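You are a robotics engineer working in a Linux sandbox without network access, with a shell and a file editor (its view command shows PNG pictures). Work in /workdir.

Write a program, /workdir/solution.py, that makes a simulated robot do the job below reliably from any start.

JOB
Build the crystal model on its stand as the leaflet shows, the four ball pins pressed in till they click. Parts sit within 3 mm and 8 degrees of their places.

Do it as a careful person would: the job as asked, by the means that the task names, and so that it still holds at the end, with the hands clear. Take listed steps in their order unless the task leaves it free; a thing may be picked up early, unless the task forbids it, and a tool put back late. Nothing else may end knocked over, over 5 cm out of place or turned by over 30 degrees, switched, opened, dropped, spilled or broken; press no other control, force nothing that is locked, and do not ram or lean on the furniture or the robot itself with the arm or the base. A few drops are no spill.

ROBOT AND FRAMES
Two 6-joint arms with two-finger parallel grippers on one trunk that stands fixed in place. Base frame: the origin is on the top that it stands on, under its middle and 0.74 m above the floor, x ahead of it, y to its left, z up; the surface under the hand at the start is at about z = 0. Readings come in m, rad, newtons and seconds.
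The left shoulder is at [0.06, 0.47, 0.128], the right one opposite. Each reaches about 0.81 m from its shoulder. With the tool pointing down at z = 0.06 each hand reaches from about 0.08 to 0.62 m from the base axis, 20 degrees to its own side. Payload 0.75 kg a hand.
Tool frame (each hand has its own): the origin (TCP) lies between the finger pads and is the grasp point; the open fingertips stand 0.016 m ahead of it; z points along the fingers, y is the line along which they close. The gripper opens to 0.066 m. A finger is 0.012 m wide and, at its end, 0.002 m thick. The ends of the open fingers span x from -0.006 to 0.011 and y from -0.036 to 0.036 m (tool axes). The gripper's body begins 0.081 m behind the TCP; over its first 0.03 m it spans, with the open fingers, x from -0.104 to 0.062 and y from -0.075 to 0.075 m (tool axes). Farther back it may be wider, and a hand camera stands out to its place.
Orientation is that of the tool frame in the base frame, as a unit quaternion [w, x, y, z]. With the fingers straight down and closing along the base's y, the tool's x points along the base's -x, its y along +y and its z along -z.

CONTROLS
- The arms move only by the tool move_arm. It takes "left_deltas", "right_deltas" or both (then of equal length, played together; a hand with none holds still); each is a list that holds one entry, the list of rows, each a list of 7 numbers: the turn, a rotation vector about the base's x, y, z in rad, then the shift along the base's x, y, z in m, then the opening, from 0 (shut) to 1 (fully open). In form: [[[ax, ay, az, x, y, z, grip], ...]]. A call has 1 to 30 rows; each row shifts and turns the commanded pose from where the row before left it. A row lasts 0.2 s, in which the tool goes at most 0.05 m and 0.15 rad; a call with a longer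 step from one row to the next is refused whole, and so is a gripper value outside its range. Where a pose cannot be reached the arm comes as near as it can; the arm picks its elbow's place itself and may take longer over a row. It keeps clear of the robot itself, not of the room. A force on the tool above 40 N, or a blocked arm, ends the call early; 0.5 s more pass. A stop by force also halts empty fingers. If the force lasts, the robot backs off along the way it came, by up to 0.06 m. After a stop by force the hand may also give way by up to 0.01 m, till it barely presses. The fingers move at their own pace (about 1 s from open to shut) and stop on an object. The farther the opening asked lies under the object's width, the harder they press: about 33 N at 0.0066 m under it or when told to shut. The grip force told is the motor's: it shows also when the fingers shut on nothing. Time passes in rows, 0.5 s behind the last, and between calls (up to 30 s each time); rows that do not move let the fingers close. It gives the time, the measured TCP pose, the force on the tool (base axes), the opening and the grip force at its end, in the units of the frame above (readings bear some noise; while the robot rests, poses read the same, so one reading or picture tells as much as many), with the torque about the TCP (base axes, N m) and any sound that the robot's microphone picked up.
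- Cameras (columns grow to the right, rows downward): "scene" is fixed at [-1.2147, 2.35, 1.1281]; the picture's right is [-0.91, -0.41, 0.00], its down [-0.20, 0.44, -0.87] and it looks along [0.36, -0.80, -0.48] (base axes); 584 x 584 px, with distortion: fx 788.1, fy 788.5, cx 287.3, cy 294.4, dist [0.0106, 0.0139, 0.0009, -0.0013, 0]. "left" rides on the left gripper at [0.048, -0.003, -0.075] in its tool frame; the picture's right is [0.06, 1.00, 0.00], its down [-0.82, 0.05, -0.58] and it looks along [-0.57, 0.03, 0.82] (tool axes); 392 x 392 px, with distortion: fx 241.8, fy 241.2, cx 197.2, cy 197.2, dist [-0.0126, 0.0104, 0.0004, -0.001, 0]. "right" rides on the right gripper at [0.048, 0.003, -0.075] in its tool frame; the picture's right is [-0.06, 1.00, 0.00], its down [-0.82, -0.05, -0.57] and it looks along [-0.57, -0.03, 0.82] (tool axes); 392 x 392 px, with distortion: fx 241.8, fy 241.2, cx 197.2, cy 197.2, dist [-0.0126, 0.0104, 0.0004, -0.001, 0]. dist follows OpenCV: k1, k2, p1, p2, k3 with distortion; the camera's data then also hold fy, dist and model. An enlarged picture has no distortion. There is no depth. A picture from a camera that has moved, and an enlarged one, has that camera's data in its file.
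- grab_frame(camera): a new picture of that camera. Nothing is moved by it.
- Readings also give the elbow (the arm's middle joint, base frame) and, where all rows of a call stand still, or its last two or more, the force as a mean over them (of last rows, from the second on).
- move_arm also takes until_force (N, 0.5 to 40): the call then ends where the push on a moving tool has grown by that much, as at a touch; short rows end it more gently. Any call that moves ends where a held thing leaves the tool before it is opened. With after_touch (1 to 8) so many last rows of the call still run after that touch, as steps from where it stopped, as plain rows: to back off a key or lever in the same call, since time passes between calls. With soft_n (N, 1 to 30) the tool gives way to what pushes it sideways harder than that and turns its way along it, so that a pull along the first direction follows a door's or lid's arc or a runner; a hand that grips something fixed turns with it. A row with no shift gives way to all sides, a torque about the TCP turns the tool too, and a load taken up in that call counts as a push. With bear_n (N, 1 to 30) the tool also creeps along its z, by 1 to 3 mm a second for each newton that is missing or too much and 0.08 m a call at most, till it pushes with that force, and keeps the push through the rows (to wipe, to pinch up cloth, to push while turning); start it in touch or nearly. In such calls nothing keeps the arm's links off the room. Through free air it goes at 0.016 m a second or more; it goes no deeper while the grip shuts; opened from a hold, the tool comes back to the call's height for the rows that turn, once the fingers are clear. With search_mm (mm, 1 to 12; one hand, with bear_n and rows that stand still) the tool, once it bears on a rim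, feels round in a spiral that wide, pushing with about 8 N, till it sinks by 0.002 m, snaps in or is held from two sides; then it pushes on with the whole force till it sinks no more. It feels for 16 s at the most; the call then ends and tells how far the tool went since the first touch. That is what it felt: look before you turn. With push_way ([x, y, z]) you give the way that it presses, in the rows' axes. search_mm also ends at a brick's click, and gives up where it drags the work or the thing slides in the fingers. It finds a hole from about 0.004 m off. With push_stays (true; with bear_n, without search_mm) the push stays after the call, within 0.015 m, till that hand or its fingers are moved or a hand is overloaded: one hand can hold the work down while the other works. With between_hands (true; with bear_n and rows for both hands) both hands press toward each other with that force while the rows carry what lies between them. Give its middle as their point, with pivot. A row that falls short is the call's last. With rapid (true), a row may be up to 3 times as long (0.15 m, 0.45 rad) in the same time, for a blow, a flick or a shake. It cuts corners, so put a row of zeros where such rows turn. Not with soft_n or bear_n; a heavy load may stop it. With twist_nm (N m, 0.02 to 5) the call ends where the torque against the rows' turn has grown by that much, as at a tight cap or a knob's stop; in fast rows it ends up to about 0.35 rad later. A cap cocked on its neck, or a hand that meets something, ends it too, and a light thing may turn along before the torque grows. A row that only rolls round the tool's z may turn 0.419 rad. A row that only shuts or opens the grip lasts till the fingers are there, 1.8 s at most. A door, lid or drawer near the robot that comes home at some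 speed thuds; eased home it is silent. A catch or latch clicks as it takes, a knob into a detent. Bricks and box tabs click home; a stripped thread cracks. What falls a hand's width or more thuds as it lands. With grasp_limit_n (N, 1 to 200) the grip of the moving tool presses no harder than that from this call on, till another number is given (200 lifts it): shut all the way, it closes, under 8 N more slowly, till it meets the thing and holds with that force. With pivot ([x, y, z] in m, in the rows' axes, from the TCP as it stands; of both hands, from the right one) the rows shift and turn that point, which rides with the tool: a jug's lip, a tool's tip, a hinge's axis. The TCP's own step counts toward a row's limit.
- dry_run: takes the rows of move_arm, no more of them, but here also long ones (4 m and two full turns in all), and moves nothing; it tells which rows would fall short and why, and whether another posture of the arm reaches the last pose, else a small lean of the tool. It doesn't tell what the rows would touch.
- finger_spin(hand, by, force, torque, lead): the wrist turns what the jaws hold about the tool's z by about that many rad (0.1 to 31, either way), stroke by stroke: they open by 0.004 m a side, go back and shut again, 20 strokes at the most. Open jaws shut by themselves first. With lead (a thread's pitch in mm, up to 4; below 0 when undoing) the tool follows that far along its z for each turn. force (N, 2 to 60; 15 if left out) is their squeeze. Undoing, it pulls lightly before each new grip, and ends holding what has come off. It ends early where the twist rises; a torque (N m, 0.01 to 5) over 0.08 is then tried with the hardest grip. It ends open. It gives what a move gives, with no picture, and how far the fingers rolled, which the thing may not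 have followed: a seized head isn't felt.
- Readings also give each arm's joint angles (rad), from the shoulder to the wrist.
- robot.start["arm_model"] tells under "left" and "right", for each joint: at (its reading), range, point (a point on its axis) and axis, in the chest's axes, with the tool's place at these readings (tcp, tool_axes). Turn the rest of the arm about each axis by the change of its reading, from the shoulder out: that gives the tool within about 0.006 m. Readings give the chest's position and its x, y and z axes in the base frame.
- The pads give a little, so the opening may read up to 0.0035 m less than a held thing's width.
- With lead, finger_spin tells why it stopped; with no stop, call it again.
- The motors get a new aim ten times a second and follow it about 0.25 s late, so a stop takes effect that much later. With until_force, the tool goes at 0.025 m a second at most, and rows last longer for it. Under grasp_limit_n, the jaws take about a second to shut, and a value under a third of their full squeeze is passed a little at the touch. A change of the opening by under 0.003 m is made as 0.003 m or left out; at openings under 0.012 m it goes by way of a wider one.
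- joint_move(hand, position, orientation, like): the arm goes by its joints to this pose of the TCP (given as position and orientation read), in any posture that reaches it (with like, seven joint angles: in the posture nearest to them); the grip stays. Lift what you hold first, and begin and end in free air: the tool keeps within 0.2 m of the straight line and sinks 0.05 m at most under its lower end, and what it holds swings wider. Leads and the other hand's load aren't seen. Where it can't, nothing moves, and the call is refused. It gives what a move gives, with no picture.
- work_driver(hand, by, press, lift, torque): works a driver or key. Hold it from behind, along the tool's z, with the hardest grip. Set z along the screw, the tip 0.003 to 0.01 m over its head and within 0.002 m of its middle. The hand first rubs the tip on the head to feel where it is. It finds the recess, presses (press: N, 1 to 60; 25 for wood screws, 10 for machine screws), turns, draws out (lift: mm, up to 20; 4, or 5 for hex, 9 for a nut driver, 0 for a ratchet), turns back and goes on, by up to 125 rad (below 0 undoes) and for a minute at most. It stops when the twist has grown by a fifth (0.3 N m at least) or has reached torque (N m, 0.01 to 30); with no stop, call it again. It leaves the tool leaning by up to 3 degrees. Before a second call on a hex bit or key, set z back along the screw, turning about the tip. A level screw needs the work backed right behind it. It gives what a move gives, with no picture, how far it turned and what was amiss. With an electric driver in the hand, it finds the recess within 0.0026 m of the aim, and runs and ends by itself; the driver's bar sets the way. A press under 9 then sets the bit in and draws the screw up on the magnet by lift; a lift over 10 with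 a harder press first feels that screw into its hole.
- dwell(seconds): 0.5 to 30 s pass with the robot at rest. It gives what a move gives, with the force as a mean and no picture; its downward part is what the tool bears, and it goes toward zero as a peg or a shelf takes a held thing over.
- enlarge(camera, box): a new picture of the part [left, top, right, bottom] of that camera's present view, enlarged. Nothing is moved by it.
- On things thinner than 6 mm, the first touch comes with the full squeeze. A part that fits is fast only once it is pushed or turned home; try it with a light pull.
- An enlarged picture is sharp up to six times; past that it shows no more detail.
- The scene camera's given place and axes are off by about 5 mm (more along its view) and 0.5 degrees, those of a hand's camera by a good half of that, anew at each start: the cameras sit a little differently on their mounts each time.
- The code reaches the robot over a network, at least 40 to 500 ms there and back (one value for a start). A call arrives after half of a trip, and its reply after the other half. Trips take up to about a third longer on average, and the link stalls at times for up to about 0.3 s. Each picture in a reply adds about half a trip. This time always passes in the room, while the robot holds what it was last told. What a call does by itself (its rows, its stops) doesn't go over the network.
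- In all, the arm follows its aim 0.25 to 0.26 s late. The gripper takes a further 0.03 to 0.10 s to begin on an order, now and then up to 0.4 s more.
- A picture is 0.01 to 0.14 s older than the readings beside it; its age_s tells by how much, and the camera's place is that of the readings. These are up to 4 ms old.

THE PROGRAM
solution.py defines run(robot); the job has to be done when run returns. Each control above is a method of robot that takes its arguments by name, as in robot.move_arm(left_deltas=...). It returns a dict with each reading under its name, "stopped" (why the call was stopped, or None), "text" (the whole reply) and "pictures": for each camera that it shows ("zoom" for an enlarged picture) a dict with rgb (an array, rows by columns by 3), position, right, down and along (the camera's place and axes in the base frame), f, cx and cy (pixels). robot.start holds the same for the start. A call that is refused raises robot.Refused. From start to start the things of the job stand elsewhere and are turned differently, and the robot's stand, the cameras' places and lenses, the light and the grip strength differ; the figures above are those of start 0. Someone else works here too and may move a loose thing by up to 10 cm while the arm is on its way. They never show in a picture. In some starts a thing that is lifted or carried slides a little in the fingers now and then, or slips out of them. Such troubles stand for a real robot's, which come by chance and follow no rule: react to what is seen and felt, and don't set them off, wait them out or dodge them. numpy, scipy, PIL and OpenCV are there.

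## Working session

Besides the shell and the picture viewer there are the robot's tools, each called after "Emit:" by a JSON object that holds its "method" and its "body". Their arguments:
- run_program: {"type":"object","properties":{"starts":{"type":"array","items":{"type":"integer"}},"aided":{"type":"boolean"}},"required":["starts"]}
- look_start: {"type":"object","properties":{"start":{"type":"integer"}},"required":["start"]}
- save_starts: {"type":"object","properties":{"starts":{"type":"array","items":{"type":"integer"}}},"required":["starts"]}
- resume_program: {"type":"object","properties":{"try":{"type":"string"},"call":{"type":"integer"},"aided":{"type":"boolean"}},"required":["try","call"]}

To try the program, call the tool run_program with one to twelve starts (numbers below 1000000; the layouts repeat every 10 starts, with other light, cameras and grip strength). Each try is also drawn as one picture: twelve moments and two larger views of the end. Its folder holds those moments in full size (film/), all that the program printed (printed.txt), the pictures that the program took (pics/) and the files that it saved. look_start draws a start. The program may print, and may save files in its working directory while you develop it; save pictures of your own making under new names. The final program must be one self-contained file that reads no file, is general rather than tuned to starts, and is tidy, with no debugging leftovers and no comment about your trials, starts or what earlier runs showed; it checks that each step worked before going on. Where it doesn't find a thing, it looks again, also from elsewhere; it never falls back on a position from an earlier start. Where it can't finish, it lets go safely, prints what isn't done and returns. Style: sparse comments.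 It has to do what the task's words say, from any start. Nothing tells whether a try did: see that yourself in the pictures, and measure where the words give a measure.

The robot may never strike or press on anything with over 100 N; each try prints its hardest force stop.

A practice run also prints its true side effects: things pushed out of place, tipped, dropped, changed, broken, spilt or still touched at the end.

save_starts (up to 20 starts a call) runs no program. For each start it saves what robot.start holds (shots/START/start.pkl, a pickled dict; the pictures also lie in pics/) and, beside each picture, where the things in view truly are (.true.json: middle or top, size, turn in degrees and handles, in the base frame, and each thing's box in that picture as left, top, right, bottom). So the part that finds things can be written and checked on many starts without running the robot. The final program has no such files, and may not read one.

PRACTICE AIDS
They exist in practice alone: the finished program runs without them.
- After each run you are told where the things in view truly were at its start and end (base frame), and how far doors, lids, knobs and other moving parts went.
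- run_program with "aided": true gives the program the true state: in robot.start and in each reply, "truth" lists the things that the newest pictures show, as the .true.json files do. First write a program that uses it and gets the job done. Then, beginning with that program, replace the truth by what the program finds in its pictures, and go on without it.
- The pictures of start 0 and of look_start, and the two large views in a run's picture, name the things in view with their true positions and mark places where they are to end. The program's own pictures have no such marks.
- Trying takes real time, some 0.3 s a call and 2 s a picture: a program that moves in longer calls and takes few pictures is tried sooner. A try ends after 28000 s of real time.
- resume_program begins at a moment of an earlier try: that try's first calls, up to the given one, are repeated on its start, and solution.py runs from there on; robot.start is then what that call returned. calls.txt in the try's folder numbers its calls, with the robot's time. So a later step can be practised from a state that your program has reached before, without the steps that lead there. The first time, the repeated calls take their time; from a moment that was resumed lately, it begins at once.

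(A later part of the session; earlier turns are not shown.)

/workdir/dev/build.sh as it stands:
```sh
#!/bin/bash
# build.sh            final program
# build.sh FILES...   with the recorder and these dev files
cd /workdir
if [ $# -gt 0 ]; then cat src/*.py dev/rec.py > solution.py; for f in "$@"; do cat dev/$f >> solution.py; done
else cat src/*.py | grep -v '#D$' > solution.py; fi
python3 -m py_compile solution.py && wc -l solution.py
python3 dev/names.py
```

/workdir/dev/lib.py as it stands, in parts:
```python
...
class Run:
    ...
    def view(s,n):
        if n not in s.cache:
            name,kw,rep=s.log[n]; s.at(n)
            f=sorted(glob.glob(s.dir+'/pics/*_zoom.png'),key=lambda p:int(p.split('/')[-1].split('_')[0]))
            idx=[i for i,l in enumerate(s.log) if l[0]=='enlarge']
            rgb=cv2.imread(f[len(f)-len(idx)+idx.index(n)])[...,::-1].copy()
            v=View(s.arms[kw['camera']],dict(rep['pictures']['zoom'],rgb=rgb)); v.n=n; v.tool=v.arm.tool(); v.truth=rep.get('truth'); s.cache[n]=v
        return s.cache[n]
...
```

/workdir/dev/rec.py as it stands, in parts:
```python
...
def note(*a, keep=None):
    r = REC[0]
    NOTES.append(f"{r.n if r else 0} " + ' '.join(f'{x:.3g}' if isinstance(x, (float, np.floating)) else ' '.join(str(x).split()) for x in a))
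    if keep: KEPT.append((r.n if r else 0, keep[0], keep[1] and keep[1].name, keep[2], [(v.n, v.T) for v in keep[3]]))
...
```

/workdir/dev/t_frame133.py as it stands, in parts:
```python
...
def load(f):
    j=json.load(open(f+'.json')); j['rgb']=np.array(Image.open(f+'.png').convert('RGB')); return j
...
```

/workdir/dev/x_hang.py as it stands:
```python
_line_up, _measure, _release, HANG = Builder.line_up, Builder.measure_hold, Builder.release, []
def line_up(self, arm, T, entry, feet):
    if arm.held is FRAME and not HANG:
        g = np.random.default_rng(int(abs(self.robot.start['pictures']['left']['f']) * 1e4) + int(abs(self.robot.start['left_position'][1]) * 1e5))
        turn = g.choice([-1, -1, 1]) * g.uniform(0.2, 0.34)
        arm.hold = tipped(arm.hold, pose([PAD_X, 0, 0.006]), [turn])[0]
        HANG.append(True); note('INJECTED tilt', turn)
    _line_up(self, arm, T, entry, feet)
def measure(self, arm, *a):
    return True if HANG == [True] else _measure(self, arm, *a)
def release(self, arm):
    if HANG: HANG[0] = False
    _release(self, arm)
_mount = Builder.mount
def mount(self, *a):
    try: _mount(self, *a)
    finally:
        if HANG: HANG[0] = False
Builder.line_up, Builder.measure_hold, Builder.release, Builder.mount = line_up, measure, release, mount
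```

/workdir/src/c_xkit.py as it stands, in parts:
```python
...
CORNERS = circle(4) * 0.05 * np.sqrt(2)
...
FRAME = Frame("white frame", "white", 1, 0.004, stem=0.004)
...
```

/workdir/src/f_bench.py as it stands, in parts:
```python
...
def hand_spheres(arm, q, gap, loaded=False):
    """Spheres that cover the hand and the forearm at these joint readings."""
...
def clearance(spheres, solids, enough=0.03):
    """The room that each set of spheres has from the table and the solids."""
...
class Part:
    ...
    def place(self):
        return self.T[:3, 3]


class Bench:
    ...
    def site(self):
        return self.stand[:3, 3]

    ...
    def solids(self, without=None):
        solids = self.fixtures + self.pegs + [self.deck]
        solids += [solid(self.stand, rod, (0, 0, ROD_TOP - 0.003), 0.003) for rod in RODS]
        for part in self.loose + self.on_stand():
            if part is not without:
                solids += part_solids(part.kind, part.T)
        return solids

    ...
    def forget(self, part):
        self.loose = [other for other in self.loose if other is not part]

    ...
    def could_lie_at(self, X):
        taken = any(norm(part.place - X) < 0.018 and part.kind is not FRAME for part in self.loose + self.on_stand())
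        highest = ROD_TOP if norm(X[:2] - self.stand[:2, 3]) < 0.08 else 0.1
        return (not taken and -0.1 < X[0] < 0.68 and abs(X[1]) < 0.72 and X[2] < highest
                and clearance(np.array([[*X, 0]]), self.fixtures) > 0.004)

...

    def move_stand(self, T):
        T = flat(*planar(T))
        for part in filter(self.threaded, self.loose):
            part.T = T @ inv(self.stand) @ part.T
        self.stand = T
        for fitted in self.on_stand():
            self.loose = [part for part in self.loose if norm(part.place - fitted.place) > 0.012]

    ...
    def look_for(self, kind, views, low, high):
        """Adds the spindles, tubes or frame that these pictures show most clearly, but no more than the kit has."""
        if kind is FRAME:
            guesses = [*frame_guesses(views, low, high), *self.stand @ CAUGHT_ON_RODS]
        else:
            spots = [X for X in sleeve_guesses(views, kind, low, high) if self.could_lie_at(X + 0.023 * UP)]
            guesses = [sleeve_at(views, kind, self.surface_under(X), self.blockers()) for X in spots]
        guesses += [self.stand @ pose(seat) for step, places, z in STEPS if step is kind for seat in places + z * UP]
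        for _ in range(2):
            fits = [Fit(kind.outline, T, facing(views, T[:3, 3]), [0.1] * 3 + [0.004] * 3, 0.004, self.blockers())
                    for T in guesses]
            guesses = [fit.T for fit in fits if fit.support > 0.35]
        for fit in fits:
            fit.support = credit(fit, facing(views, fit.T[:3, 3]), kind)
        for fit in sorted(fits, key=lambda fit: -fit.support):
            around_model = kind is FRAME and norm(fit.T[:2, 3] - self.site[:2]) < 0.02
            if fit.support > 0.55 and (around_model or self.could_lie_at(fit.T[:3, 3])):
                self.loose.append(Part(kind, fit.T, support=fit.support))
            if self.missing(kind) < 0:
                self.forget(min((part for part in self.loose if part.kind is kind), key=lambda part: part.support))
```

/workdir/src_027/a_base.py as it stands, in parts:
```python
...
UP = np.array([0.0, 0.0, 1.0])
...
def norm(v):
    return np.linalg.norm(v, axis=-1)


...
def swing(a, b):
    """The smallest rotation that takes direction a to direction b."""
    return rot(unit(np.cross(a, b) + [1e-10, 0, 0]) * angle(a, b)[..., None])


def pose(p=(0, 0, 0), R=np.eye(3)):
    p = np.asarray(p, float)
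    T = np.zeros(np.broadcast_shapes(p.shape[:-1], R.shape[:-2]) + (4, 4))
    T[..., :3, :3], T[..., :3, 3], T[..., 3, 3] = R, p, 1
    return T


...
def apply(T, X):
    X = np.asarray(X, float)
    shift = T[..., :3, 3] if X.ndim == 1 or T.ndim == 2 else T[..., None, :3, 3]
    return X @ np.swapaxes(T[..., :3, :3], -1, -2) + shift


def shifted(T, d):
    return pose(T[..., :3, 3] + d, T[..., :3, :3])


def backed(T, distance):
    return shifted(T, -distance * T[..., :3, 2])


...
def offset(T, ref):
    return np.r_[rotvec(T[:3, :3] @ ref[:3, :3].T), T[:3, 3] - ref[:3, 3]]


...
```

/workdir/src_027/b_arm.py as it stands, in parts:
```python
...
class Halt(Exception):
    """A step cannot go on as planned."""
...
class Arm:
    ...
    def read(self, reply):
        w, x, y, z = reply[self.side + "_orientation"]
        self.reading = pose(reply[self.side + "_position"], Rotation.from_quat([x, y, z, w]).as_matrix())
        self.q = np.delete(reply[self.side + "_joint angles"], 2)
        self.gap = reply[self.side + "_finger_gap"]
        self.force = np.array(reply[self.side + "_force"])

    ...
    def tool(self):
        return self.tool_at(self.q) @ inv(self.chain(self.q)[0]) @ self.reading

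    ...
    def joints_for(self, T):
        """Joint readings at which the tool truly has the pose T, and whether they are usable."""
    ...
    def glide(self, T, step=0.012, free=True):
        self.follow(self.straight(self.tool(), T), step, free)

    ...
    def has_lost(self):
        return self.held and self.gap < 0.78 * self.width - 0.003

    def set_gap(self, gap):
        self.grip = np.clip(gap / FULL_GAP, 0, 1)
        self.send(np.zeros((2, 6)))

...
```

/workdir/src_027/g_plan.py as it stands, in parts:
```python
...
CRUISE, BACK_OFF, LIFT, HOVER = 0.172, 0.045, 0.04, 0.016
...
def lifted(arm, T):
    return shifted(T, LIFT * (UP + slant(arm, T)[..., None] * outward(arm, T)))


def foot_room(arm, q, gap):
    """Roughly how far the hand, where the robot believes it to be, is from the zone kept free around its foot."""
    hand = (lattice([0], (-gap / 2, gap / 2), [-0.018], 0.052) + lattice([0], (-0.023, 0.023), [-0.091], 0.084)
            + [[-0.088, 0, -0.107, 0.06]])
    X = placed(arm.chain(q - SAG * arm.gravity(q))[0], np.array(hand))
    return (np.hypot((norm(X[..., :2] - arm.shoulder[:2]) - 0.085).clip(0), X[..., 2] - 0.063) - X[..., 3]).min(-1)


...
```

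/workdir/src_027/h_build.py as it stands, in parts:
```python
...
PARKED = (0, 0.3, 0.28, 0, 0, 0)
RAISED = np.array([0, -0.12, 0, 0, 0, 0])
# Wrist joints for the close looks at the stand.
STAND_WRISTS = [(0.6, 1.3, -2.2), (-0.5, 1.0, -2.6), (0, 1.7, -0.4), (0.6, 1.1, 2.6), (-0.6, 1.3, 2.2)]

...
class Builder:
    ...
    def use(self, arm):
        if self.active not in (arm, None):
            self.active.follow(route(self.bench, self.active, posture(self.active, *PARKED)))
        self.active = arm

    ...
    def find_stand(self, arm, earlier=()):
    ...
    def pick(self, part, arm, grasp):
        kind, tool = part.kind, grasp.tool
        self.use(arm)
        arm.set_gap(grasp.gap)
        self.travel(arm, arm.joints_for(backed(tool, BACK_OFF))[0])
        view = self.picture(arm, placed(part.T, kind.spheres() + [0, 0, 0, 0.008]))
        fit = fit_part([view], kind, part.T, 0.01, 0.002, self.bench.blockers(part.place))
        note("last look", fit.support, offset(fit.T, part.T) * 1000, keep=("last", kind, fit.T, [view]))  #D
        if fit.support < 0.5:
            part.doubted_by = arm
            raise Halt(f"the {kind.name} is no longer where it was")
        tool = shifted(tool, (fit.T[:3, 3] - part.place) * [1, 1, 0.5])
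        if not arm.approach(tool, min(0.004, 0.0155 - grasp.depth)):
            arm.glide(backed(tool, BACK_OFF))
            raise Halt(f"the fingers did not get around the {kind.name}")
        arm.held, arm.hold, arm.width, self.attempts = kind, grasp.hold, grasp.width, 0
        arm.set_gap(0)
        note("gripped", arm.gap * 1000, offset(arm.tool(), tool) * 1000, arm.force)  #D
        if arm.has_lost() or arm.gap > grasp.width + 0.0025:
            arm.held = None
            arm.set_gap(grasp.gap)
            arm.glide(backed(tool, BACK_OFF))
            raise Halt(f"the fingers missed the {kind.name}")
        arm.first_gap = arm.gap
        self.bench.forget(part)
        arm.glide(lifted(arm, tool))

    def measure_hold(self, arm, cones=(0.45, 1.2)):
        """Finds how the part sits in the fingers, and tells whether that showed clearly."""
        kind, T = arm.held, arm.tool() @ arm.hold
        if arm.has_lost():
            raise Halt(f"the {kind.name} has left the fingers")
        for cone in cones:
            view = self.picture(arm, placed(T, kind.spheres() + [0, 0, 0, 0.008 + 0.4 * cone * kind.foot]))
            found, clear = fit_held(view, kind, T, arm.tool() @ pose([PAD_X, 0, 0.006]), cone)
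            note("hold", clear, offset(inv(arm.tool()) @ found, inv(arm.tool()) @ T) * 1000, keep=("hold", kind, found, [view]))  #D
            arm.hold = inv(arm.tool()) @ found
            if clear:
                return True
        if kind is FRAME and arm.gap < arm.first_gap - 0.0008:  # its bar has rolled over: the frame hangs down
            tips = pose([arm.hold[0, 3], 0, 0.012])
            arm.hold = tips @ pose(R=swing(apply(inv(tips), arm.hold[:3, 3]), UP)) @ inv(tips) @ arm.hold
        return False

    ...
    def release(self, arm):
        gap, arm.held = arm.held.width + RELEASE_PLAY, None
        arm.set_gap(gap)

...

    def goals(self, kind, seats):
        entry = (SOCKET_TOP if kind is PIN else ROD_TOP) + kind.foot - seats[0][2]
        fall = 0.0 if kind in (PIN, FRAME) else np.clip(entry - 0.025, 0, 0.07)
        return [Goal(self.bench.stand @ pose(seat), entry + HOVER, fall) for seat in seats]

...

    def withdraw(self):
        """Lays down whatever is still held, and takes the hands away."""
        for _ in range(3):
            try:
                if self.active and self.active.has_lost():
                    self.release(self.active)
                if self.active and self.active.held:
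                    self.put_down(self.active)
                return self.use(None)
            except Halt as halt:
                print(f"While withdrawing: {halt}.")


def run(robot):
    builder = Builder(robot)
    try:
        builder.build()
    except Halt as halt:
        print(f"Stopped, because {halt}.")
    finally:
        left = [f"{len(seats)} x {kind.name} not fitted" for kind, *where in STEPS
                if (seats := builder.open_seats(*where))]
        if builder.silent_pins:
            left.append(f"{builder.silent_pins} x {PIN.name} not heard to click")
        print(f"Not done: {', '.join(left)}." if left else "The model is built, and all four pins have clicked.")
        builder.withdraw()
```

View /workdir/v/hang1.png

```text
The path /workdir/v/hang1.png does not exist. Please provide a valid path.
```

```bash
cd /workdir; for s in 145 146 149; do echo $s; ls runs/028_start$s/pics/*.png | sed 's/.*\///;s/_zoom.png//' | awk '$1>675 && $1<735' | tr '\n' ' '; echo; done
```

```text
145
676 680 682 684 689 694 696 698 704 706 708 712 715 717 720 726 728 729 
146
679 681 684 686 688 690 692 694 696 698 700 702 704 708 710 712 714 716 719 721 723 725 727 729 731 733 
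149
677 679 681 682 687 689 691 695 697 698 702 704 707 712 714 715 717 719 723 726 728 731 
```

```bash
cd /workdir; cat dev/frameset.py | head -60; cat dev/show.py | head -60; ls runs/028_start149/pics/*.png | wc -l; grep -c enlarge runs/028_start149/calls.txt; cat runs/028_start149/pics/719_zoom.json | head -c 600
```

```text
SETS=[(130,[666,668,674,676]),(131,[639,641,642,643,645]),(131,[662,664,670,672,674,675,677]),(131,[694,695,698]),(131,[715,718,726,728,730,731,733]),(131,[749,752,757,759]),
(132,[719,721,728,730]),(133,[685,687,694,701,708,710]),(134,[661,664,670,672]),(135,[757,760,763,772,774]),(136,[678,681,685,687]),(137,[609,611,616,619]),(138,[717,719,728,730]),(139,[723,726,733,735])]
import sys; sys.path.insert(0,'/workdir/dev')
from lib import *
r=Run(sys.argv[1]); a=dict(x.split('=') for x in sys.argv[2:])
if 'raw' in a:
    V=[r.view(int(n)) for n in a['raw'].split(',')] if a['raw'] else r.pics(int(a['lo']),int(a['hi']))
    tile([label(v.rgb.copy(),v.n) for v in V],int(a.get('cols',4)),scale=float(a.get('scale',1)))
else: show(r,a.get('tag'),a.get('kind'),int(a.get('lo',0)),int(a.get('hi',10**6)),int(a.get('cols',4)),int(a.get('k',1)),float(a.get('scale',1)),int(a.get('most',12)))
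331
328
{"position": [0.3132, -0.0051, 0.233], "right": [-0.984, 0.178, -0.0123], "down": [0.1361, 0.7932, 0.5936], "along": [0.1154, 0.5825, -0.8046], "f": 627.9, "cx": 219.6, "cy": 301.1, "age_s": 0.124}
```

```bash
cd /workdir; cat dev/lib.py; python3 dev/show.py 028_start149 raw=709,711,715,720,721,723,724,726 cols=4; ls -t v | head -3
```

```text
import glob,pickle,sys,time
for f in sorted(glob.glob('/workdir/src/*.py')): exec(compile(open(f).read(),f,'exec'))
np.set_printoptions(precision=2,suppress=True,linewidth=200)
def unpack(p): return dict(p,rgb=cv2.imdecode(p['rgb'],1))
class Fake: pass
def load(run):
    log=pickle.load(open(f'/workdir/runs/{run}/log.pkl','rb')); r=Fake(); r.start=log[0][2]
    arms={s:Arm(r,s) for s in('left','right')}; views=[]
    for n,(name,kw,rep) in enumerate(log):
        if name=='move_arm':
            for a in arms.values(): a.read(rep)
        if name=='enlarge' and kw['camera']!='scene':
            v=View(arms[kw['camera']],unpack(rep['pictures']['zoom'])); v.truth=rep.get('truth'); v.n=n; views.append(v)
    for a in arms.values():
        V=[v for v in views if v.arm is a][:13]
        if V: a.cast=colour_cast(V)
    return arms,views,log
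def tile(ims,cols,out='/workdir/v/a.png',scale=1):
    h=max(i.shape[0] for i in ims);w=max(i.shape[1] for i in ims); o=np.zeros((h*-(-len(ims)//cols),w*cols,3),np.uint8)
    for k,i in enumerate(ims): o[k//cols*h:k//cols*h+i.shape[0],k%cols*w:k%cols*w+i.shape[1]]=i if i.ndim==3 else i[...,None]
    if scale!=1: o=cv2.resize(o,None,fx=scale,fy=scale,interpolation=cv2.INTER_AREA if scale<1 else cv2.INTER_CUBIC)
    cv2.imwrite(out,o[...,::-1])
def dots(im,uv,col=(255,255,0),k=1):
    for u in np.reshape(uv,(-1,2)):
        x,y=np.round((u+.5)*k-.5).astype(int)
        if 0<=x<im.shape[1] and 0<=y<im.shape[0]: im[y,x]=col
    return im
def label(im,t):
    cv2.putText(im,str(t),(2,12),0,.42,(255,255,0),1); return im
def grey(a,lo,hi): return np.clip((np.nan_to_num(a,nan=lo)-lo)/(hi-lo)*255,0,255).astype(np.uint8)
def note(*a,keep=None):
    if VERB[0]: print(*a)
VERB=[False]
KIND={k.name:k for k in KINDS}
class Run:
    def __init__(s,run):
        s.dir=glob.glob(f'/workdir/runs/*{run}')[-1]
        s.log,s.kept,s.state=pickle.load(open(s.dir+'/log.pkl','rb'))
        r=Fake(); r.start=s.log[0][2]
        if 'arm_model' not in r.start or not r.start['pictures']: r.start=s.state['start']
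        s.arms={k:Arm(r,k) for k in('left','right')}
        for k,a in s.arms.items(): a.cal,a.origin,a.cast=s.state['arms'][k]
        s.cache={}
    def at(s,n):
        for m in range(n,-1,-1):
            if 'left_position' in s.log[m][2]:
                for a in s.arms.values(): a.read(s.log[m][2])
                return
    def view(s,n):
        if n not in s.cache:
            name,kw,rep=s.log[n]; s.at(n)
            f=sorted(glob.glob(s.dir+'/pics/*_zoom.png'),key=lambda p:int(p.split('/')[-1].split('_')[0]))
            idx=[i for i,l in enumerate(s.log) if l[0]=='enlarge']
            rgb=cv2.imread(f[len(f)-len(idx)+idx.index(n)])[...,::-1].copy()
            v=View(s.arms[kw['camera']],dict(rep['pictures']['zoom'],rgb=rgb)); v.n=n; v.tool=v.arm.tool(); v.truth=rep.get('truth'); s.cache[n]=v
        return s.cache[n]
    def items(s,tag=None,kind=None,lo=0,hi=1e9):
        for n,t,k,T,vs in s.kept:
            if (tag is None or t in tag) and (kind is None or (k and kind in k)) and lo<=n<=hi:
                yield n,t,KIND.get(k),T,[s.view(m) for m,_ in vs]
    def pics(s,lo,hi): return [s.view(n) for n in range(lo,min(hi+1,len(s.log))) if s.log[n][0]=='enlarge']
def overlay(v,outline,T,text='',k=1,col=(255,255,0),im=None):
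    if im is None: im=v.rgb.copy() if k==1 else cv2.resize(v.rgb,None,fx=k,fy=k,interpolation=cv2.INTER_CUBIC)
    for layer,X,uv,nrm in traced(v,outline,T,None):
        for u in uv: cv2.circle(im,tuple(np.round(((u+.5)*k-.5)*8).astype(int)),5,col,-1,cv2.LINE_AA,3)
    return label(im,text)
def show(r,tag=None,kind=None,lo=0,hi=1e9,cols=4,k=1,scale=1,most=12):
    ims=[overlay(vs[-1],kd.outline if kd else stand_outline,T,f'{n} {t}',k) for n,t,kd,T,vs in r.items(tag,kind,lo,hi)]
    tile(ims[:most],cols,scale=scale)
def stand_outline(eye): return deck_outline(eye)+ROD_ENDS
def bench_of(r,k=99):
    b=Bench(); b.furniture={'all':r.state['fixtures']}; b.pegs=r.state.get('pegs',[]); b.stand=r.state['stand']
    b.fitted=[Part(KIND[n],T) for n,T in r.state['fitted'][:k]]; b.loose=[Part(KIND[n],T) for n,T in r.state['loose']]
    return b
def notes(r,pat): return [l.rstrip() for l in open(r.dir+'/notes.txt') if pat in l]
def fitted_at(r,n):
    k=0
    for l in notes(r,'===='):
        if int(l.split()[0])<n: last=l
    seq=[];prev=None;step=-1
    for l in notes(r,'===='):
        m=int(l.split()[0]); name=' '.join(l.split()[2:-1]); left=int(l.split()[-1])
        if name!=prev: step+=1; prev=name
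        if m<n: k=sum(len(s[1]) for s in STEPS[:step+1])-left
    return k
a.png
b4.png
b0.png
```

View /workdir/v/a.png

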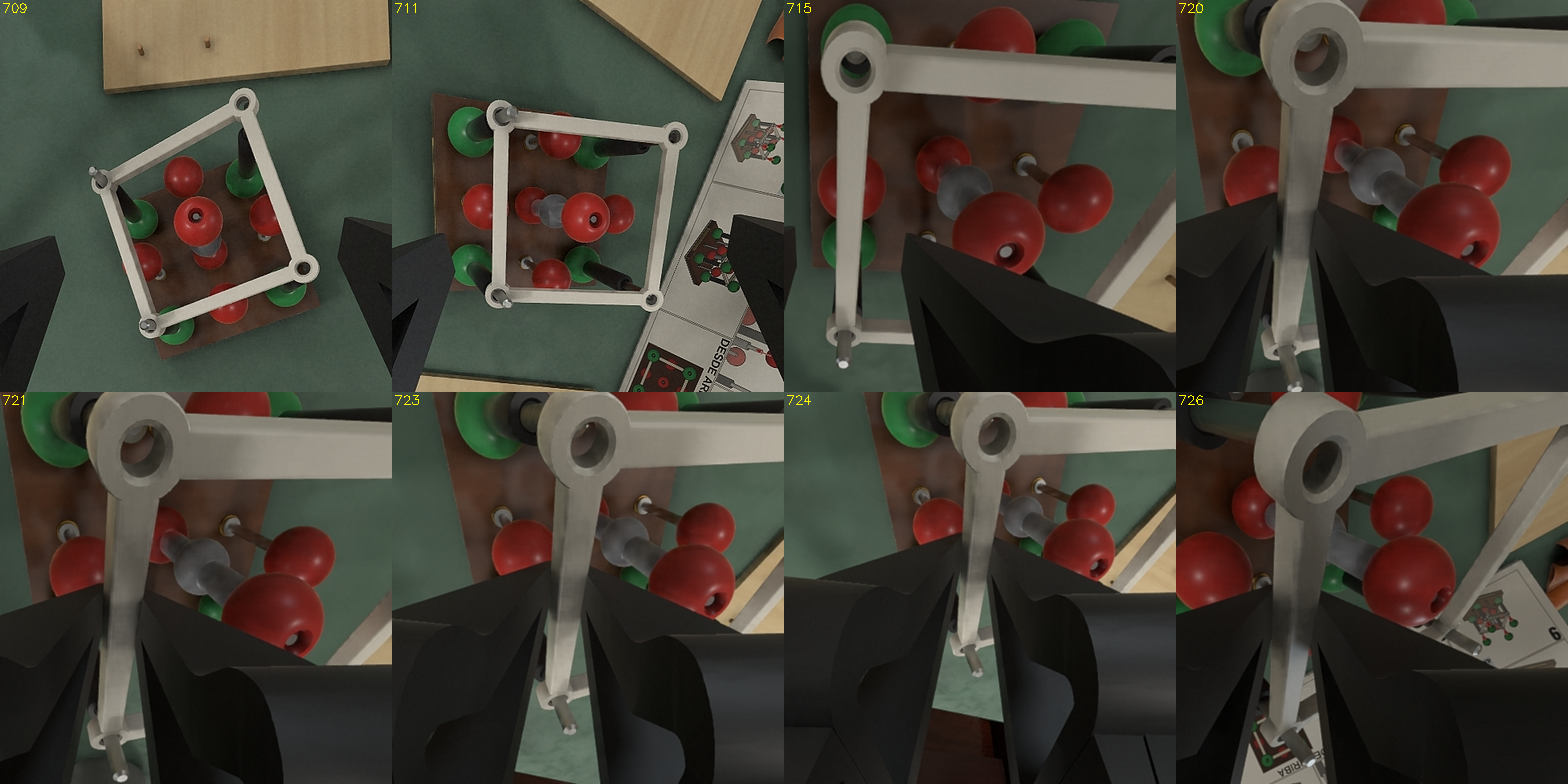

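```bash
cd /workdir; n=$(grep -n "^736 inspect" runs/028_start146/notes.txt | cut -d: -f1); sed -n "$n,\$p" runs/028_start146/notes.txt | cut -c1-150 | grep -v "held fit" | head -40; tail -5 runs/028_start146/notes.txt | cut -c1-150; cat runs/028_start146/printed.txt | head -20
python3 - <<'E'
import pickle,numpy as np,glob
np.set_printoptions(precision=1,suppress=True,linewidth=200)
rows=[]
for d in sorted(glob.glob('runs/*/log.pkl')):
    try: log,_,_=pickle.load(open(d,'rb'))
    except Exception as e: continue
    kind=None
    for l in open(d.replace('log.pkl','notes.txt')):
        w=l.split()
        if len(w)>2 and w[1]=='====': kind=' '.join(w[2:-1])
        if len(w)>2 and w[1]=='gripped':
            c=int(w[0]); 
            if c+1>=len(log) or log[c+1][0]!='move_arm': continue
            side=[k for k in log[c][1]][0].split('_')[0]
            a,b=log[c][2],log[c+1][2]
            if b[side+'_finger_gap']>a[side+'_finger_gap']+0.004: continue
            rows.append((d[5:17],c,kind,1000*(b[side+'_position'][2]-a[side+'_position'][2]),b[side+'_force'][2]))
print(len(rows))
A=np.array([r[3:] for r in rows]); print(np.percentile(A,[0,1,5,50,95,99,100],axis=0).T)
for r in sorted(rows,key=lambda r:r[4])[:14]: print(r)
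print()
for r in sorted(rows,key=lambda r:r[3])[:10]: print(r)
print(); print(np.array([r[3:] for r in rows if 'frame' in r[2]]).T)
E
```

```text
736 inspect white frame [233.94 -72.84 28.47] [0. 0. 1.] 0.907
736 plan left -1.33 -2.45 lean 9.67 [-0.17 0. -0.99] [-7.85 50. 7.34] 0.026 [ 0.3 -0.04 0.12] 0
741 last look 0.983 [-1.42 -1.74 0.27 0.1 0.27 0.06]
745 gripped 6.7 [-0.25 -0.19 -1.13 -0.68 0.27 -3.28] [ 4.4 -18.4 -0.5]
746 ==== white frame 1
747 hold True [24.21 -3.69 10.85 -1.7 0.28 -2.02]
747 HALT there is no clear way
747 ==== white frame 1
748 hold True [ 5.4 2.48 -3.81 0.2 0.05 0.07]
748 HALT there is no clear way
748 ==== white frame 1
749 hold True [10. 1.68 -2.74 0.15 -0.03 0.44]
749 HALT there is no clear way
749 ==== white frame 1
750 hold True [-0.5 0.23 -2.13 0.1 0.05 -0.12]
750 HALT there is no clear way
750 ==== white frame 1
751 hold True [-0.11 -0.13 -1.33 0.05 0. 0. ]
751 HALT there is no clear way
751 ==== white frame 1
752 hold True [ 0.1 -0.17 -1.16 0.04 0.01 0.03]
753 hold True [-0.01 -0.17 -0.58 0.03 0.01 -0. ]
753 HALT there is no clear way
753 ==== white frame 1
754 hold True [ 0.55 0.33 -0.6 0.03 -0.01 -0.1 ]
755 hold True [-2.6 -0.21 -0.19 0.01 0.02 -0.11]
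755 HALT there is no clear way
755 ==== white frame 1
756 hold True [ 4.29 -0.05 -0.67 0.02 -0.01 0.21]
757 hold True [-0.08 0.24 -0.39 -0.07 -0.03 -0.01]
757 HALT there is no clear way
757 ==== white frame 1
758 hold True [ 0.07 -0.13 -0.3 0. 0. -0.09]
759 hold True [-0.25 0.06 -0.13 0. 0. -0.02]
759 HALT there is no clear way
759 ==== white frame 1
760 hold True [-0.11 0.01 -0.42 -0.03 0.1 -0. ]
761 hold True [ 0.12 0.06 -0.12 0. 0. -0. ]
761 HALT there is no clear way
761 ==== white frame 1
764 hold True [ 0.09 -0.05 -0.02 -0. -0. -0. ]
765 held fit 0.861 72 [0.85 0.86 0.5 0.56 0.47 0.37 0.4 0.15 0.85 0.55 0.54 0.54 0.47 0.44 0.35 0.38 0.37 0.29 0.46 0.37 0.46 0.52 0.45 0.51 0.67 0.86
765 hold True [-1.43 -0.28 -0.04 -0. 0.01 -0.05]
766 held fit 0.847 72 [0.85 0.85 0.5 0.56 0.46 0.38 0.42 0.09 0.85 0.53 0.54 0.54 0.49 0.42 0.33 0.36 0.35 0.26 0.42 0.35 0.44 0.52 0.47 0.51 0.65 0.8
766 hold True [-0.54 -0.12 -0.09 -0. 0.01 -0.02]
STOPPED there is no clear way
While withdrawing: there is no clear way.
While withdrawing: there is no clear way.
While withdrawing: there is no clear way.
fitted 15 cpu 203 wall 2031 halts 15
1337
[[ 13.3  29.   35.8  40.4  43.6  44.8  47.4]
 [-21.3 -10.   -9.2  -7.6  -6.   -4.8   2.3]]
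('028_start146', 690, 'white frame', 27.40000000000001, -21.3)
('028_start149', 718, 'white frame', 33.40000000000001, -19.0)
('028_start145', 709, 'white frame', 26.79999999999999, -18.4)
('011_start41/', 193, 'ball pin', 23.60000000000001, -17.5)
('018_start83/', 292, 'ball pin', 40.89999999999999, -10.9)
('028_start147', 250, 'ball pin', 41.5, -10.8)
('018_start86/', 687, 'green bead', 42.1, -10.4)
('013_start53/', 464, 'ball pin', 40.79999999999999, -10.3)
('015_start66/', 731, 'ball pin', 41.099999999999994, -10.3)
('017_start77/', 242, 'ball pin', 39.9, -10.3)
('018_start87/', 250, 'ball pin', 40.599999999999994, -10.3)
('018_start89/', 299, 'ball pin', 43.00000000000001, -10.2)
('028_start143', 310, 'ball pin', 44.1, -10.2)
('020_start106', 437, 'ball pin', 41.4, -10.1)

('019_start97/', 731, 'black tube', 13.299999999999999, -7.3)
('019_start98/', 778, 'black tube', 14.100000000000001, -7.3)
('019_start97/', 117, 'grey spindle', 16.800000000000008, -6.9)
('011_start41/', 193, 'ball pin', 23.60000000000001, -17.5)
('017_start74/', 611, 'black tube', 25.0, -5.2)
('028_start145', 709, 'white frame', 26.79999999999999, -18.4)
('018_start86/', 208, 'green bead', 27.1, -7.4)
('028_start146', 690, 'white frame', 27.40000000000001, -21.3)
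('020_start101', 218, 'green bead', 28.2, -7.1)
('019_start93/', 1299, 'white frame', 28.499999999999996, -8.2)

[[ 41.4  39.6  40.2  43.4  41.7  42.7  41.9  39.8  43.9  42.2  41.5  39.3  41.2  39.1  41.6  41.3  42.2  42.7  41.5  41.3  39.   37.8  38.9  31.6  39.8  39.7  28.5  38.6  36.6  39.7  38.4  40.2
   40.8  41.9  28.8  37.1  38.   39.4  40.6  44.1  39.4  42.1  40.6  41.   39.3  40.2  40.5  43.1  44.   43.2  40.2  45.7  38.8  40.6  41.3  37.5  42.4  38.4  26.8  41.2  27.4  35.3  41.3  41.
   38.3  43.4  33.4  43.6]
 [ -8.4  -7.4  -9.1  -7.9  -7.3  -8.   -6.2  -6.8  -7.7  -8.6  -9.6  -7.1  -7.3  -7.4  -8.   -6.   -8.1  -7.2  -7.8  -8.3  -7.5  -6.4  -6.7  -7.6  -8.1  -7.8  -8.2  -7.7  -8.2  -7.2  -8.9  -7.8
   -7.2  -6.4  -7.8  -8.1  -6.9  -8.2  -7.2  -7.4  -7.3  -8.2  -8.1  -7.7  -8.3  -7.6  -7.8  -7.9  -7.4  -7.4  -8.2  -7.7  -7.1  -7.6  -7.8  -7.5  -6.9  -6.9 -18.4  -7.9 -21.3  -8.   -8.9  -7.
   -6.   -7.9 -19.   -7.3]]
```

```bash
cd /workdir; python3 - <<'E'
import re
p='src/h_build.py'; s=open(p).read()
old=s[s.index("        if arm.has_lost() or arm.gap > grasp.width + 0.0025:"):s.index("    def measure_hold(")]
new='''        if arm.has_lost() or arm.gap > grasp.width + 0.0025:
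            self.back_out(arm, tool, grasp.gap)
            raise Halt(f"the fingers missed the {kind.name}")
        arm.first_gap = arm.gap
        self.bench.forget(part)
        ways = [lifted(arm, tool)]
        if self.bench.around_model(part):  # drawn off aslant, the frame would jam on the rods
            ways = [shifted(levelling(part.T) @ tool, rise * UP) for rise in (0, 0.012, 0.03)]
        for way in ways:
            arm.glide(way)
            if arm.force[2] < -HARDEST_PULL:
                arm.glide(tool, 0.006, False)
                self.bench.loose.append(part)
                self.back_out(arm, tool, grasp.gap)
                raise Halt(f"the {kind.name} is stuck")

    def back_out(self, arm, tool, gap):
        arm.held = None
        arm.set_gap(gap)
        arm.glide(backed(tool, BACK_OFF))

'''
s=s.replace(old,new)
old=s[s.index("    def withdraw(self):"):s.index("def run(robot):")]
new='''    def withdraw(self):
        """Lays down whatever is still held, and takes the hands away."""
        for set_down in 2 * [self.put_down] + 2 * [self.leave]:
            try:
                if self.active and self.active.has_lost():
                    self.release(self.active)
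                if self.active and self.active.held:
                    set_down(self.active)
                return self.use(None)
            except Halt as halt:
                print(f"While withdrawing: {halt}.")


'''
s=s.replace(old,new)
s=s.replace('''    def goals(self, kind, seats):''','''    def leave(self, arm):
        """Sets the held part on whatever is right below it."""
        column = shifted(arm.tool(), np.outer(np.arange(0, 0.35, 0.003), -UP))
        q, usable = arm.joints_for(column)
        room = clearance(hand_spheres(arm, q, arm.gap, True), self.bench.solids()) * usable
        arm.glide(column[np.argmax(room < 0.003)], 0.012, False)
        self.release(arm)
        arm.glide(shifted(arm.tool(), LIFT * UP))

    def goals(self, kind, seats):''')
s=s.replace('''RAISED = np.array([0, -0.12, 0, 0, 0, 0])
''','''RAISED = np.array([0, -0.12, 0, 0, 0, 0])
HARDEST_PULL = 14.0  # N, of which up to 11 are the joints' friction
''')
open(p,'w').write(s)

p='src/f_bench.py'; s=open(p).read()
s=s.replace('''    def move_stand(self, T):''','''    def around_model(self, part):
        return part.kind is FRAME and norm(part.place[:2] - self.site[:2]) < 0.02 and part.place[2] > 0.1

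    def move_stand(self, T):''')
s=s.replace('''            around_model = kind is FRAME and norm(fit.T[:2, 3] - self.site[:2]) < 0.02
            if fit.support > 0.55 and (around_model or self.could_lie_at(fit.T[:3, 3])):
                self.loose.append(Part(kind, fit.T, support=fit.support))
''','''            found = Part(kind, fit.T, support=fit.support)
            if fit.support > 0.55 and (self.around_model(found) or self.could_lie_at(found.place)):
                self.loose.append(found)
''')
open(p,'w').write(s)

p='src/g_plan.py'; s=open(p).read()
s=s.replace('''def foot_room(''','''def levelling(T):
    """The turn about its highest eye that makes a frame at the pose T level."""
    eye = max(apply(T, CORNERS), key=lambda X: X[2])
    return pose(eye, swing(T[:3, 2] * np.sign(T[2, 2]), UP)) @ pose(-eye)


def foot_room(''',1)
open(p,'w').write(s)
E
sed -n 1,10p src/c_view.py; awk 'length>120 && !/#D$/ {print FILENAME": "FNR}' src/*.py; cat dev/names.py; grep -n "def foot_room" -B8 src/g_plan.py
```

```text
# ---------------------------------------------------------------- pictures

FINGER_HULL = np.array([[x, y, z] for z, xs, ys in ((0.018, (-0.004, 0.009), (-0.0015, 0.004)),
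                                                    (-0.06, (-0.025, 0.031), (0.004, 0.023))) for x in xs for y in ys])


class View:
    """A picture of a hand camera, placed by its arm's calibration."""
import ast,builtins,symtable,sys
src=open('/workdir/solution.py').read(); top=symtable.symtable(src,'s','exec')
defined={s.get_name() for s in top.get_symbols() if s.is_assigned() or s.is_imported() or s.is_namespace()}|set(dir(builtins)); used=set()
def walk(t):
    for s in t.get_symbols():
        if s.is_referenced() and (s.is_global() or t is top):
            used.add(s.get_name())
            if s.get_name() not in defined: print('UNDEFINED',s.get_name(),t.get_name())
    for c in t.get_children(): walk(c)
walk(top); print('unused:',sorted(defined-used-set(dir(builtins))))
tree=ast.parse(src); attrs={n.attr for n in ast.walk(tree) if isinstance(n,ast.Attribute) and isinstance(n.ctx,ast.Store)}|{n.name for n in ast.walk(tree) if isinstance(n,ast.FunctionDef)}|{n.id for n in ast.walk(tree) if isinstance(n,ast.Name) and isinstance(n.ctx,ast.Store)}
print('attrs?',sorted({n.attr for n in ast.walk(tree) if isinstance(n,ast.Attribute) and isinstance(n.value,(ast.Name,ast.Attribute)) and getattr(n.value,'id',getattr(n.value,'attr',''))in('self','arm','bench','part','kind','view','fit','plan','active') and n.attr not in attrs}))
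51-
52-
53-def levelling(T):
54-    """The turn about its highest eye that makes a frame at the pose T level."""
55-    eye = max(apply(T, CORNERS), key=lambda X: X[2])
56-    return pose(eye, swing(T[:3, 2] * np.sign(T[2, 2]), UP)) @ pose(-eye)
57-
58-
59:def foot_room(arm, q, gap):
```

```bash
cd /workdir; python3 - <<'E'
p='src/h_build.py'; s=open(p).read()
s=s.replace("for rise in (0, 0.012, 0.03)]","for rise in (0, 0.012, CRUISE - part.place[2])]")
open(p,'w').write(s)
E
grep -n "CRUISE - part" src/h_build.py | awk '{print length($0)}'
cat > dev/x_leave.py <<'E'
def put_down(self, *a): raise Halt("INJECTED no room")
def mount(self, arm, seats):
    self.measure_hold(arm); self.find_stand(arm)
    Builder.put_down = put_down
    self.withdraw(); note('left', arm.held, arm.force); raise RuntimeError('end of test')
Builder.mount = mount
E
dev/build.sh x_leave.py
```

```text
116
2241 solution.py
unused: ['run']
attrs? ['sum']
```

Emit:
{"method": "run_program", "body": {"starts": [140,147], "aided": true}}

```text
start 140: the program ran to its end; ended at 260 s after 100 calls; force stops 0; side effects: none; picture: runs/029_start140/film.png
truly, at the start (base frame, m): crystal model stand middle [0.304, 0.068, 0.075], turned 99.0 degrees; green bead middle [0.069, 0.31, 0.016], turned 148.0 degrees; green bead middle [0.231, 0.428, 0.025], turned -65.0 degrees; green bead middle [0.382, 0.257, 0.025], turned -173.0 degrees; red bead middle [0.273, 0.278, 0.023], turned -146.0 degrees; green bead middle [0.289, 0.382, 0.025], turned -72.0 degrees; green bead middle [0.278, 0.171, 0.017], turned 127.0 degrees; green bead middle [0.424, 0.419, 0.025], turned -177.0 degrees; green bead middle [0.438, 0.36, 0.025], turned 71.0 degrees; red bead middle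 [0.435, 0.253, 0.023], turned -136.0 degrees; grey spindle bead middle [0.499, 0.363, 0.036], turned 85.0 degrees; black spacer tube middle [0.255, -0.16, 0.039], turned -90.0 degrees; black spacer tube middle [0.315, -0.16, 0.039], turned -90.0 degrees; black spacer tube middle [0.375, -0.16, 0.039], turned -90.0 degrees; black spacer tube middle [0.435, -0.16, 0.039], turned -90.0 degrees; white square frame middle [0.4, -0.295, 0.021], turned -90.0 degrees
truly, at the end (base frame, m): crystal model stand middle [0.304, 0.068, 0.076], turned 99.0 degrees; green bead middle [0.069, 0.31, 0.016], turned 148.0 degrees; green bead middle [0.231, 0.428, 0.025], turned -65.0 degrees; green bead middle [0.382, 0.257, 0.025], turned -173.0 degrees; red bead middle [0.492, 0.111, 0.015], turned 154.0 degrees; green bead middle [0.289, 0.382, 0.025], turned -72.0 degrees; green bead middle [0.278, 0.171, 0.017], turned 127.0 degrees; green bead middle [0.424, 0.419, 0.025], turned -177.0 degrees; green bead middle [0.438, 0.36, 0.025], turned 71.0 degrees; red bead middle [0.435, 0.253, 0.023], turned -136.0 degrees; grey spindle bead middle [0.499, 0.363, 0.036], turned 85.0 degrees; black spacer tube middle [0.255, -0.16, 0.039], turned -90.0 degrees; black spacer tube middle [0.315, -0.16, 0.039], turned -90.0 degrees; black spacer tube middle [0.375, -0.16, 0.039], turned -90.0 degrees; white square frame middle [0.4, -0.295, 0.021], turned -90.0 degrees; red ball pin middle [0.277, -0.223, 0.027], turned -64.0 degrees
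While withdrawing: INJECTED no room.
While withdrawing: INJECTED no room.
mount(arm, seats)
           ~~~~~~~~~~^^^^^^^^^^^^
  File "solution.py", line 2240, in mount
    self.withdraw(); note('left', arm.held, arm.force); raise RuntimeError('end of test')
                                                        ^^^^^^^^^^^^^^^^^^^^^^^^^^^^^^^^^
RuntimeError: end of test

fitted 0 cpu 44 wall 217 halts 0

start 147: the program ran to its end; ended at 242 s after 100 calls; force stops 0; side effects: none; picture: runs/029_start147/film.png
truly, at the start (base frame, m): crystal model stand middle [0.237, 0.072, 0.075], turned 113.0 degrees; green bead middle [0.093, 0.25, 0.016], turned 131.0 degrees; green bead middle [0.204, 0.497, 0.016], turned 143.0 degrees; green bead middle [0.23, 0.363, 0.025], turned 130.0 degrees; green bead middle [0.287, 0.418, 0.025], turned -7.0 degrees; green bead middle [0.301, 0.226, 0.025], turned 178.0 degrees; green bead middle [0.457, 0.229, 0.025], turned -45.0 degrees; green bead middle [0.383, 0.5, 0.016], turned -16.0 degrees; green bead middle [0.38, 0.247, 0.025], turned -102.0 degrees; red bead middle [0.324, 0.339, 0.023], turned -22.0 degrees; black spacer tube middle [0.255, -0.16, 0.039], turned -90.0 degrees; black spacer tube middle [0.315, -0.16, 0.039], turned -90.0 degrees; black spacer tube middle [0.375, -0.16, 0.039], turned -90.0 degrees; black spacer tube middle [0.435, -0.16, 0.039], turned -90.0 degrees; white square frame middle [0.4, -0.295, 0.021], turned -90.0 degrees; red ball pin middle [0.287, -0.234, 0.019], turned 166.0 degrees
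truly, at the end (base frame, m): crystal model stand middle [0.238, 0.073, 0.076], turned 113.0 degrees; green bead middle [0.093, 0.25, 0.016], turned 131.0 degrees; green bead middle [0.204, 0.497, 0.016], turned 143.0 degrees; green bead middle [0.23, 0.363, 0.025], turned 130.0 degrees; green bead middle [0.287, 0.418, 0.025], turned -7.0 degrees; green bead middle [0.301, 0.226, 0.025], turned 178.0 degrees; green bead middle [0.457, 0.229, 0.025], turned -45.0 degrees; green bead middle [0.383, 0.5, 0.016], turned -16.0 degrees; green bead middle [0.38, 0.247, 0.025], turned -102.0 degrees; red bead middle [0.492, 0.191, 0.015], turned -117.0 degrees; grey spindle bead middle [0.471, 0.396, 0.045], turned 25.0 degrees; black spacer tube middle [0.255, -0.16, 0.039], turned -90.0 degrees; black spacer tube middle [0.315, -0.16, 0.039], turned -90.0 degrees; black spacer tube middle [0.375, -0.16, 0.039], turned -90.0 degrees; black spacer tube middle [0.435, -0.16, 0.039], turned -90.0 degrees; white square frame middle [0.4, -0.295, 0.021], turned -90.0 degrees
While withdrawing: INJECTED no room.
While withdrawing: INJECTED no room.
mount(arm, seats)
           ~~~~~~~~~~^^^^^^^^^^^^
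  File "solution.py", line 2240, in mount
    self.withdraw(); note('left', arm.held, arm.force); raise RuntimeError('end of test')
                                                        ^^^^^^^^^^^^^^^^^^^^^^^^^^^^^^^^^
RuntimeError: end of test

fitted 0 cpu 43 wall 206 halts 0
```

```bash
cd /workdir; python3 - <<'E'
p='src/h_build.py'; s=open(p).read()
s=s.replace('''            arm.glide(way)
''','''            arm.glide(way)
            note("lift", offset(arm.tool(), way) * 1000, arm.force)  #D
''')
open(p,'w').write(s)
E
dev/build.sh x_hang.py
```

```text
2255 solution.py
unused: ['run']
attrs? ['sum']
```

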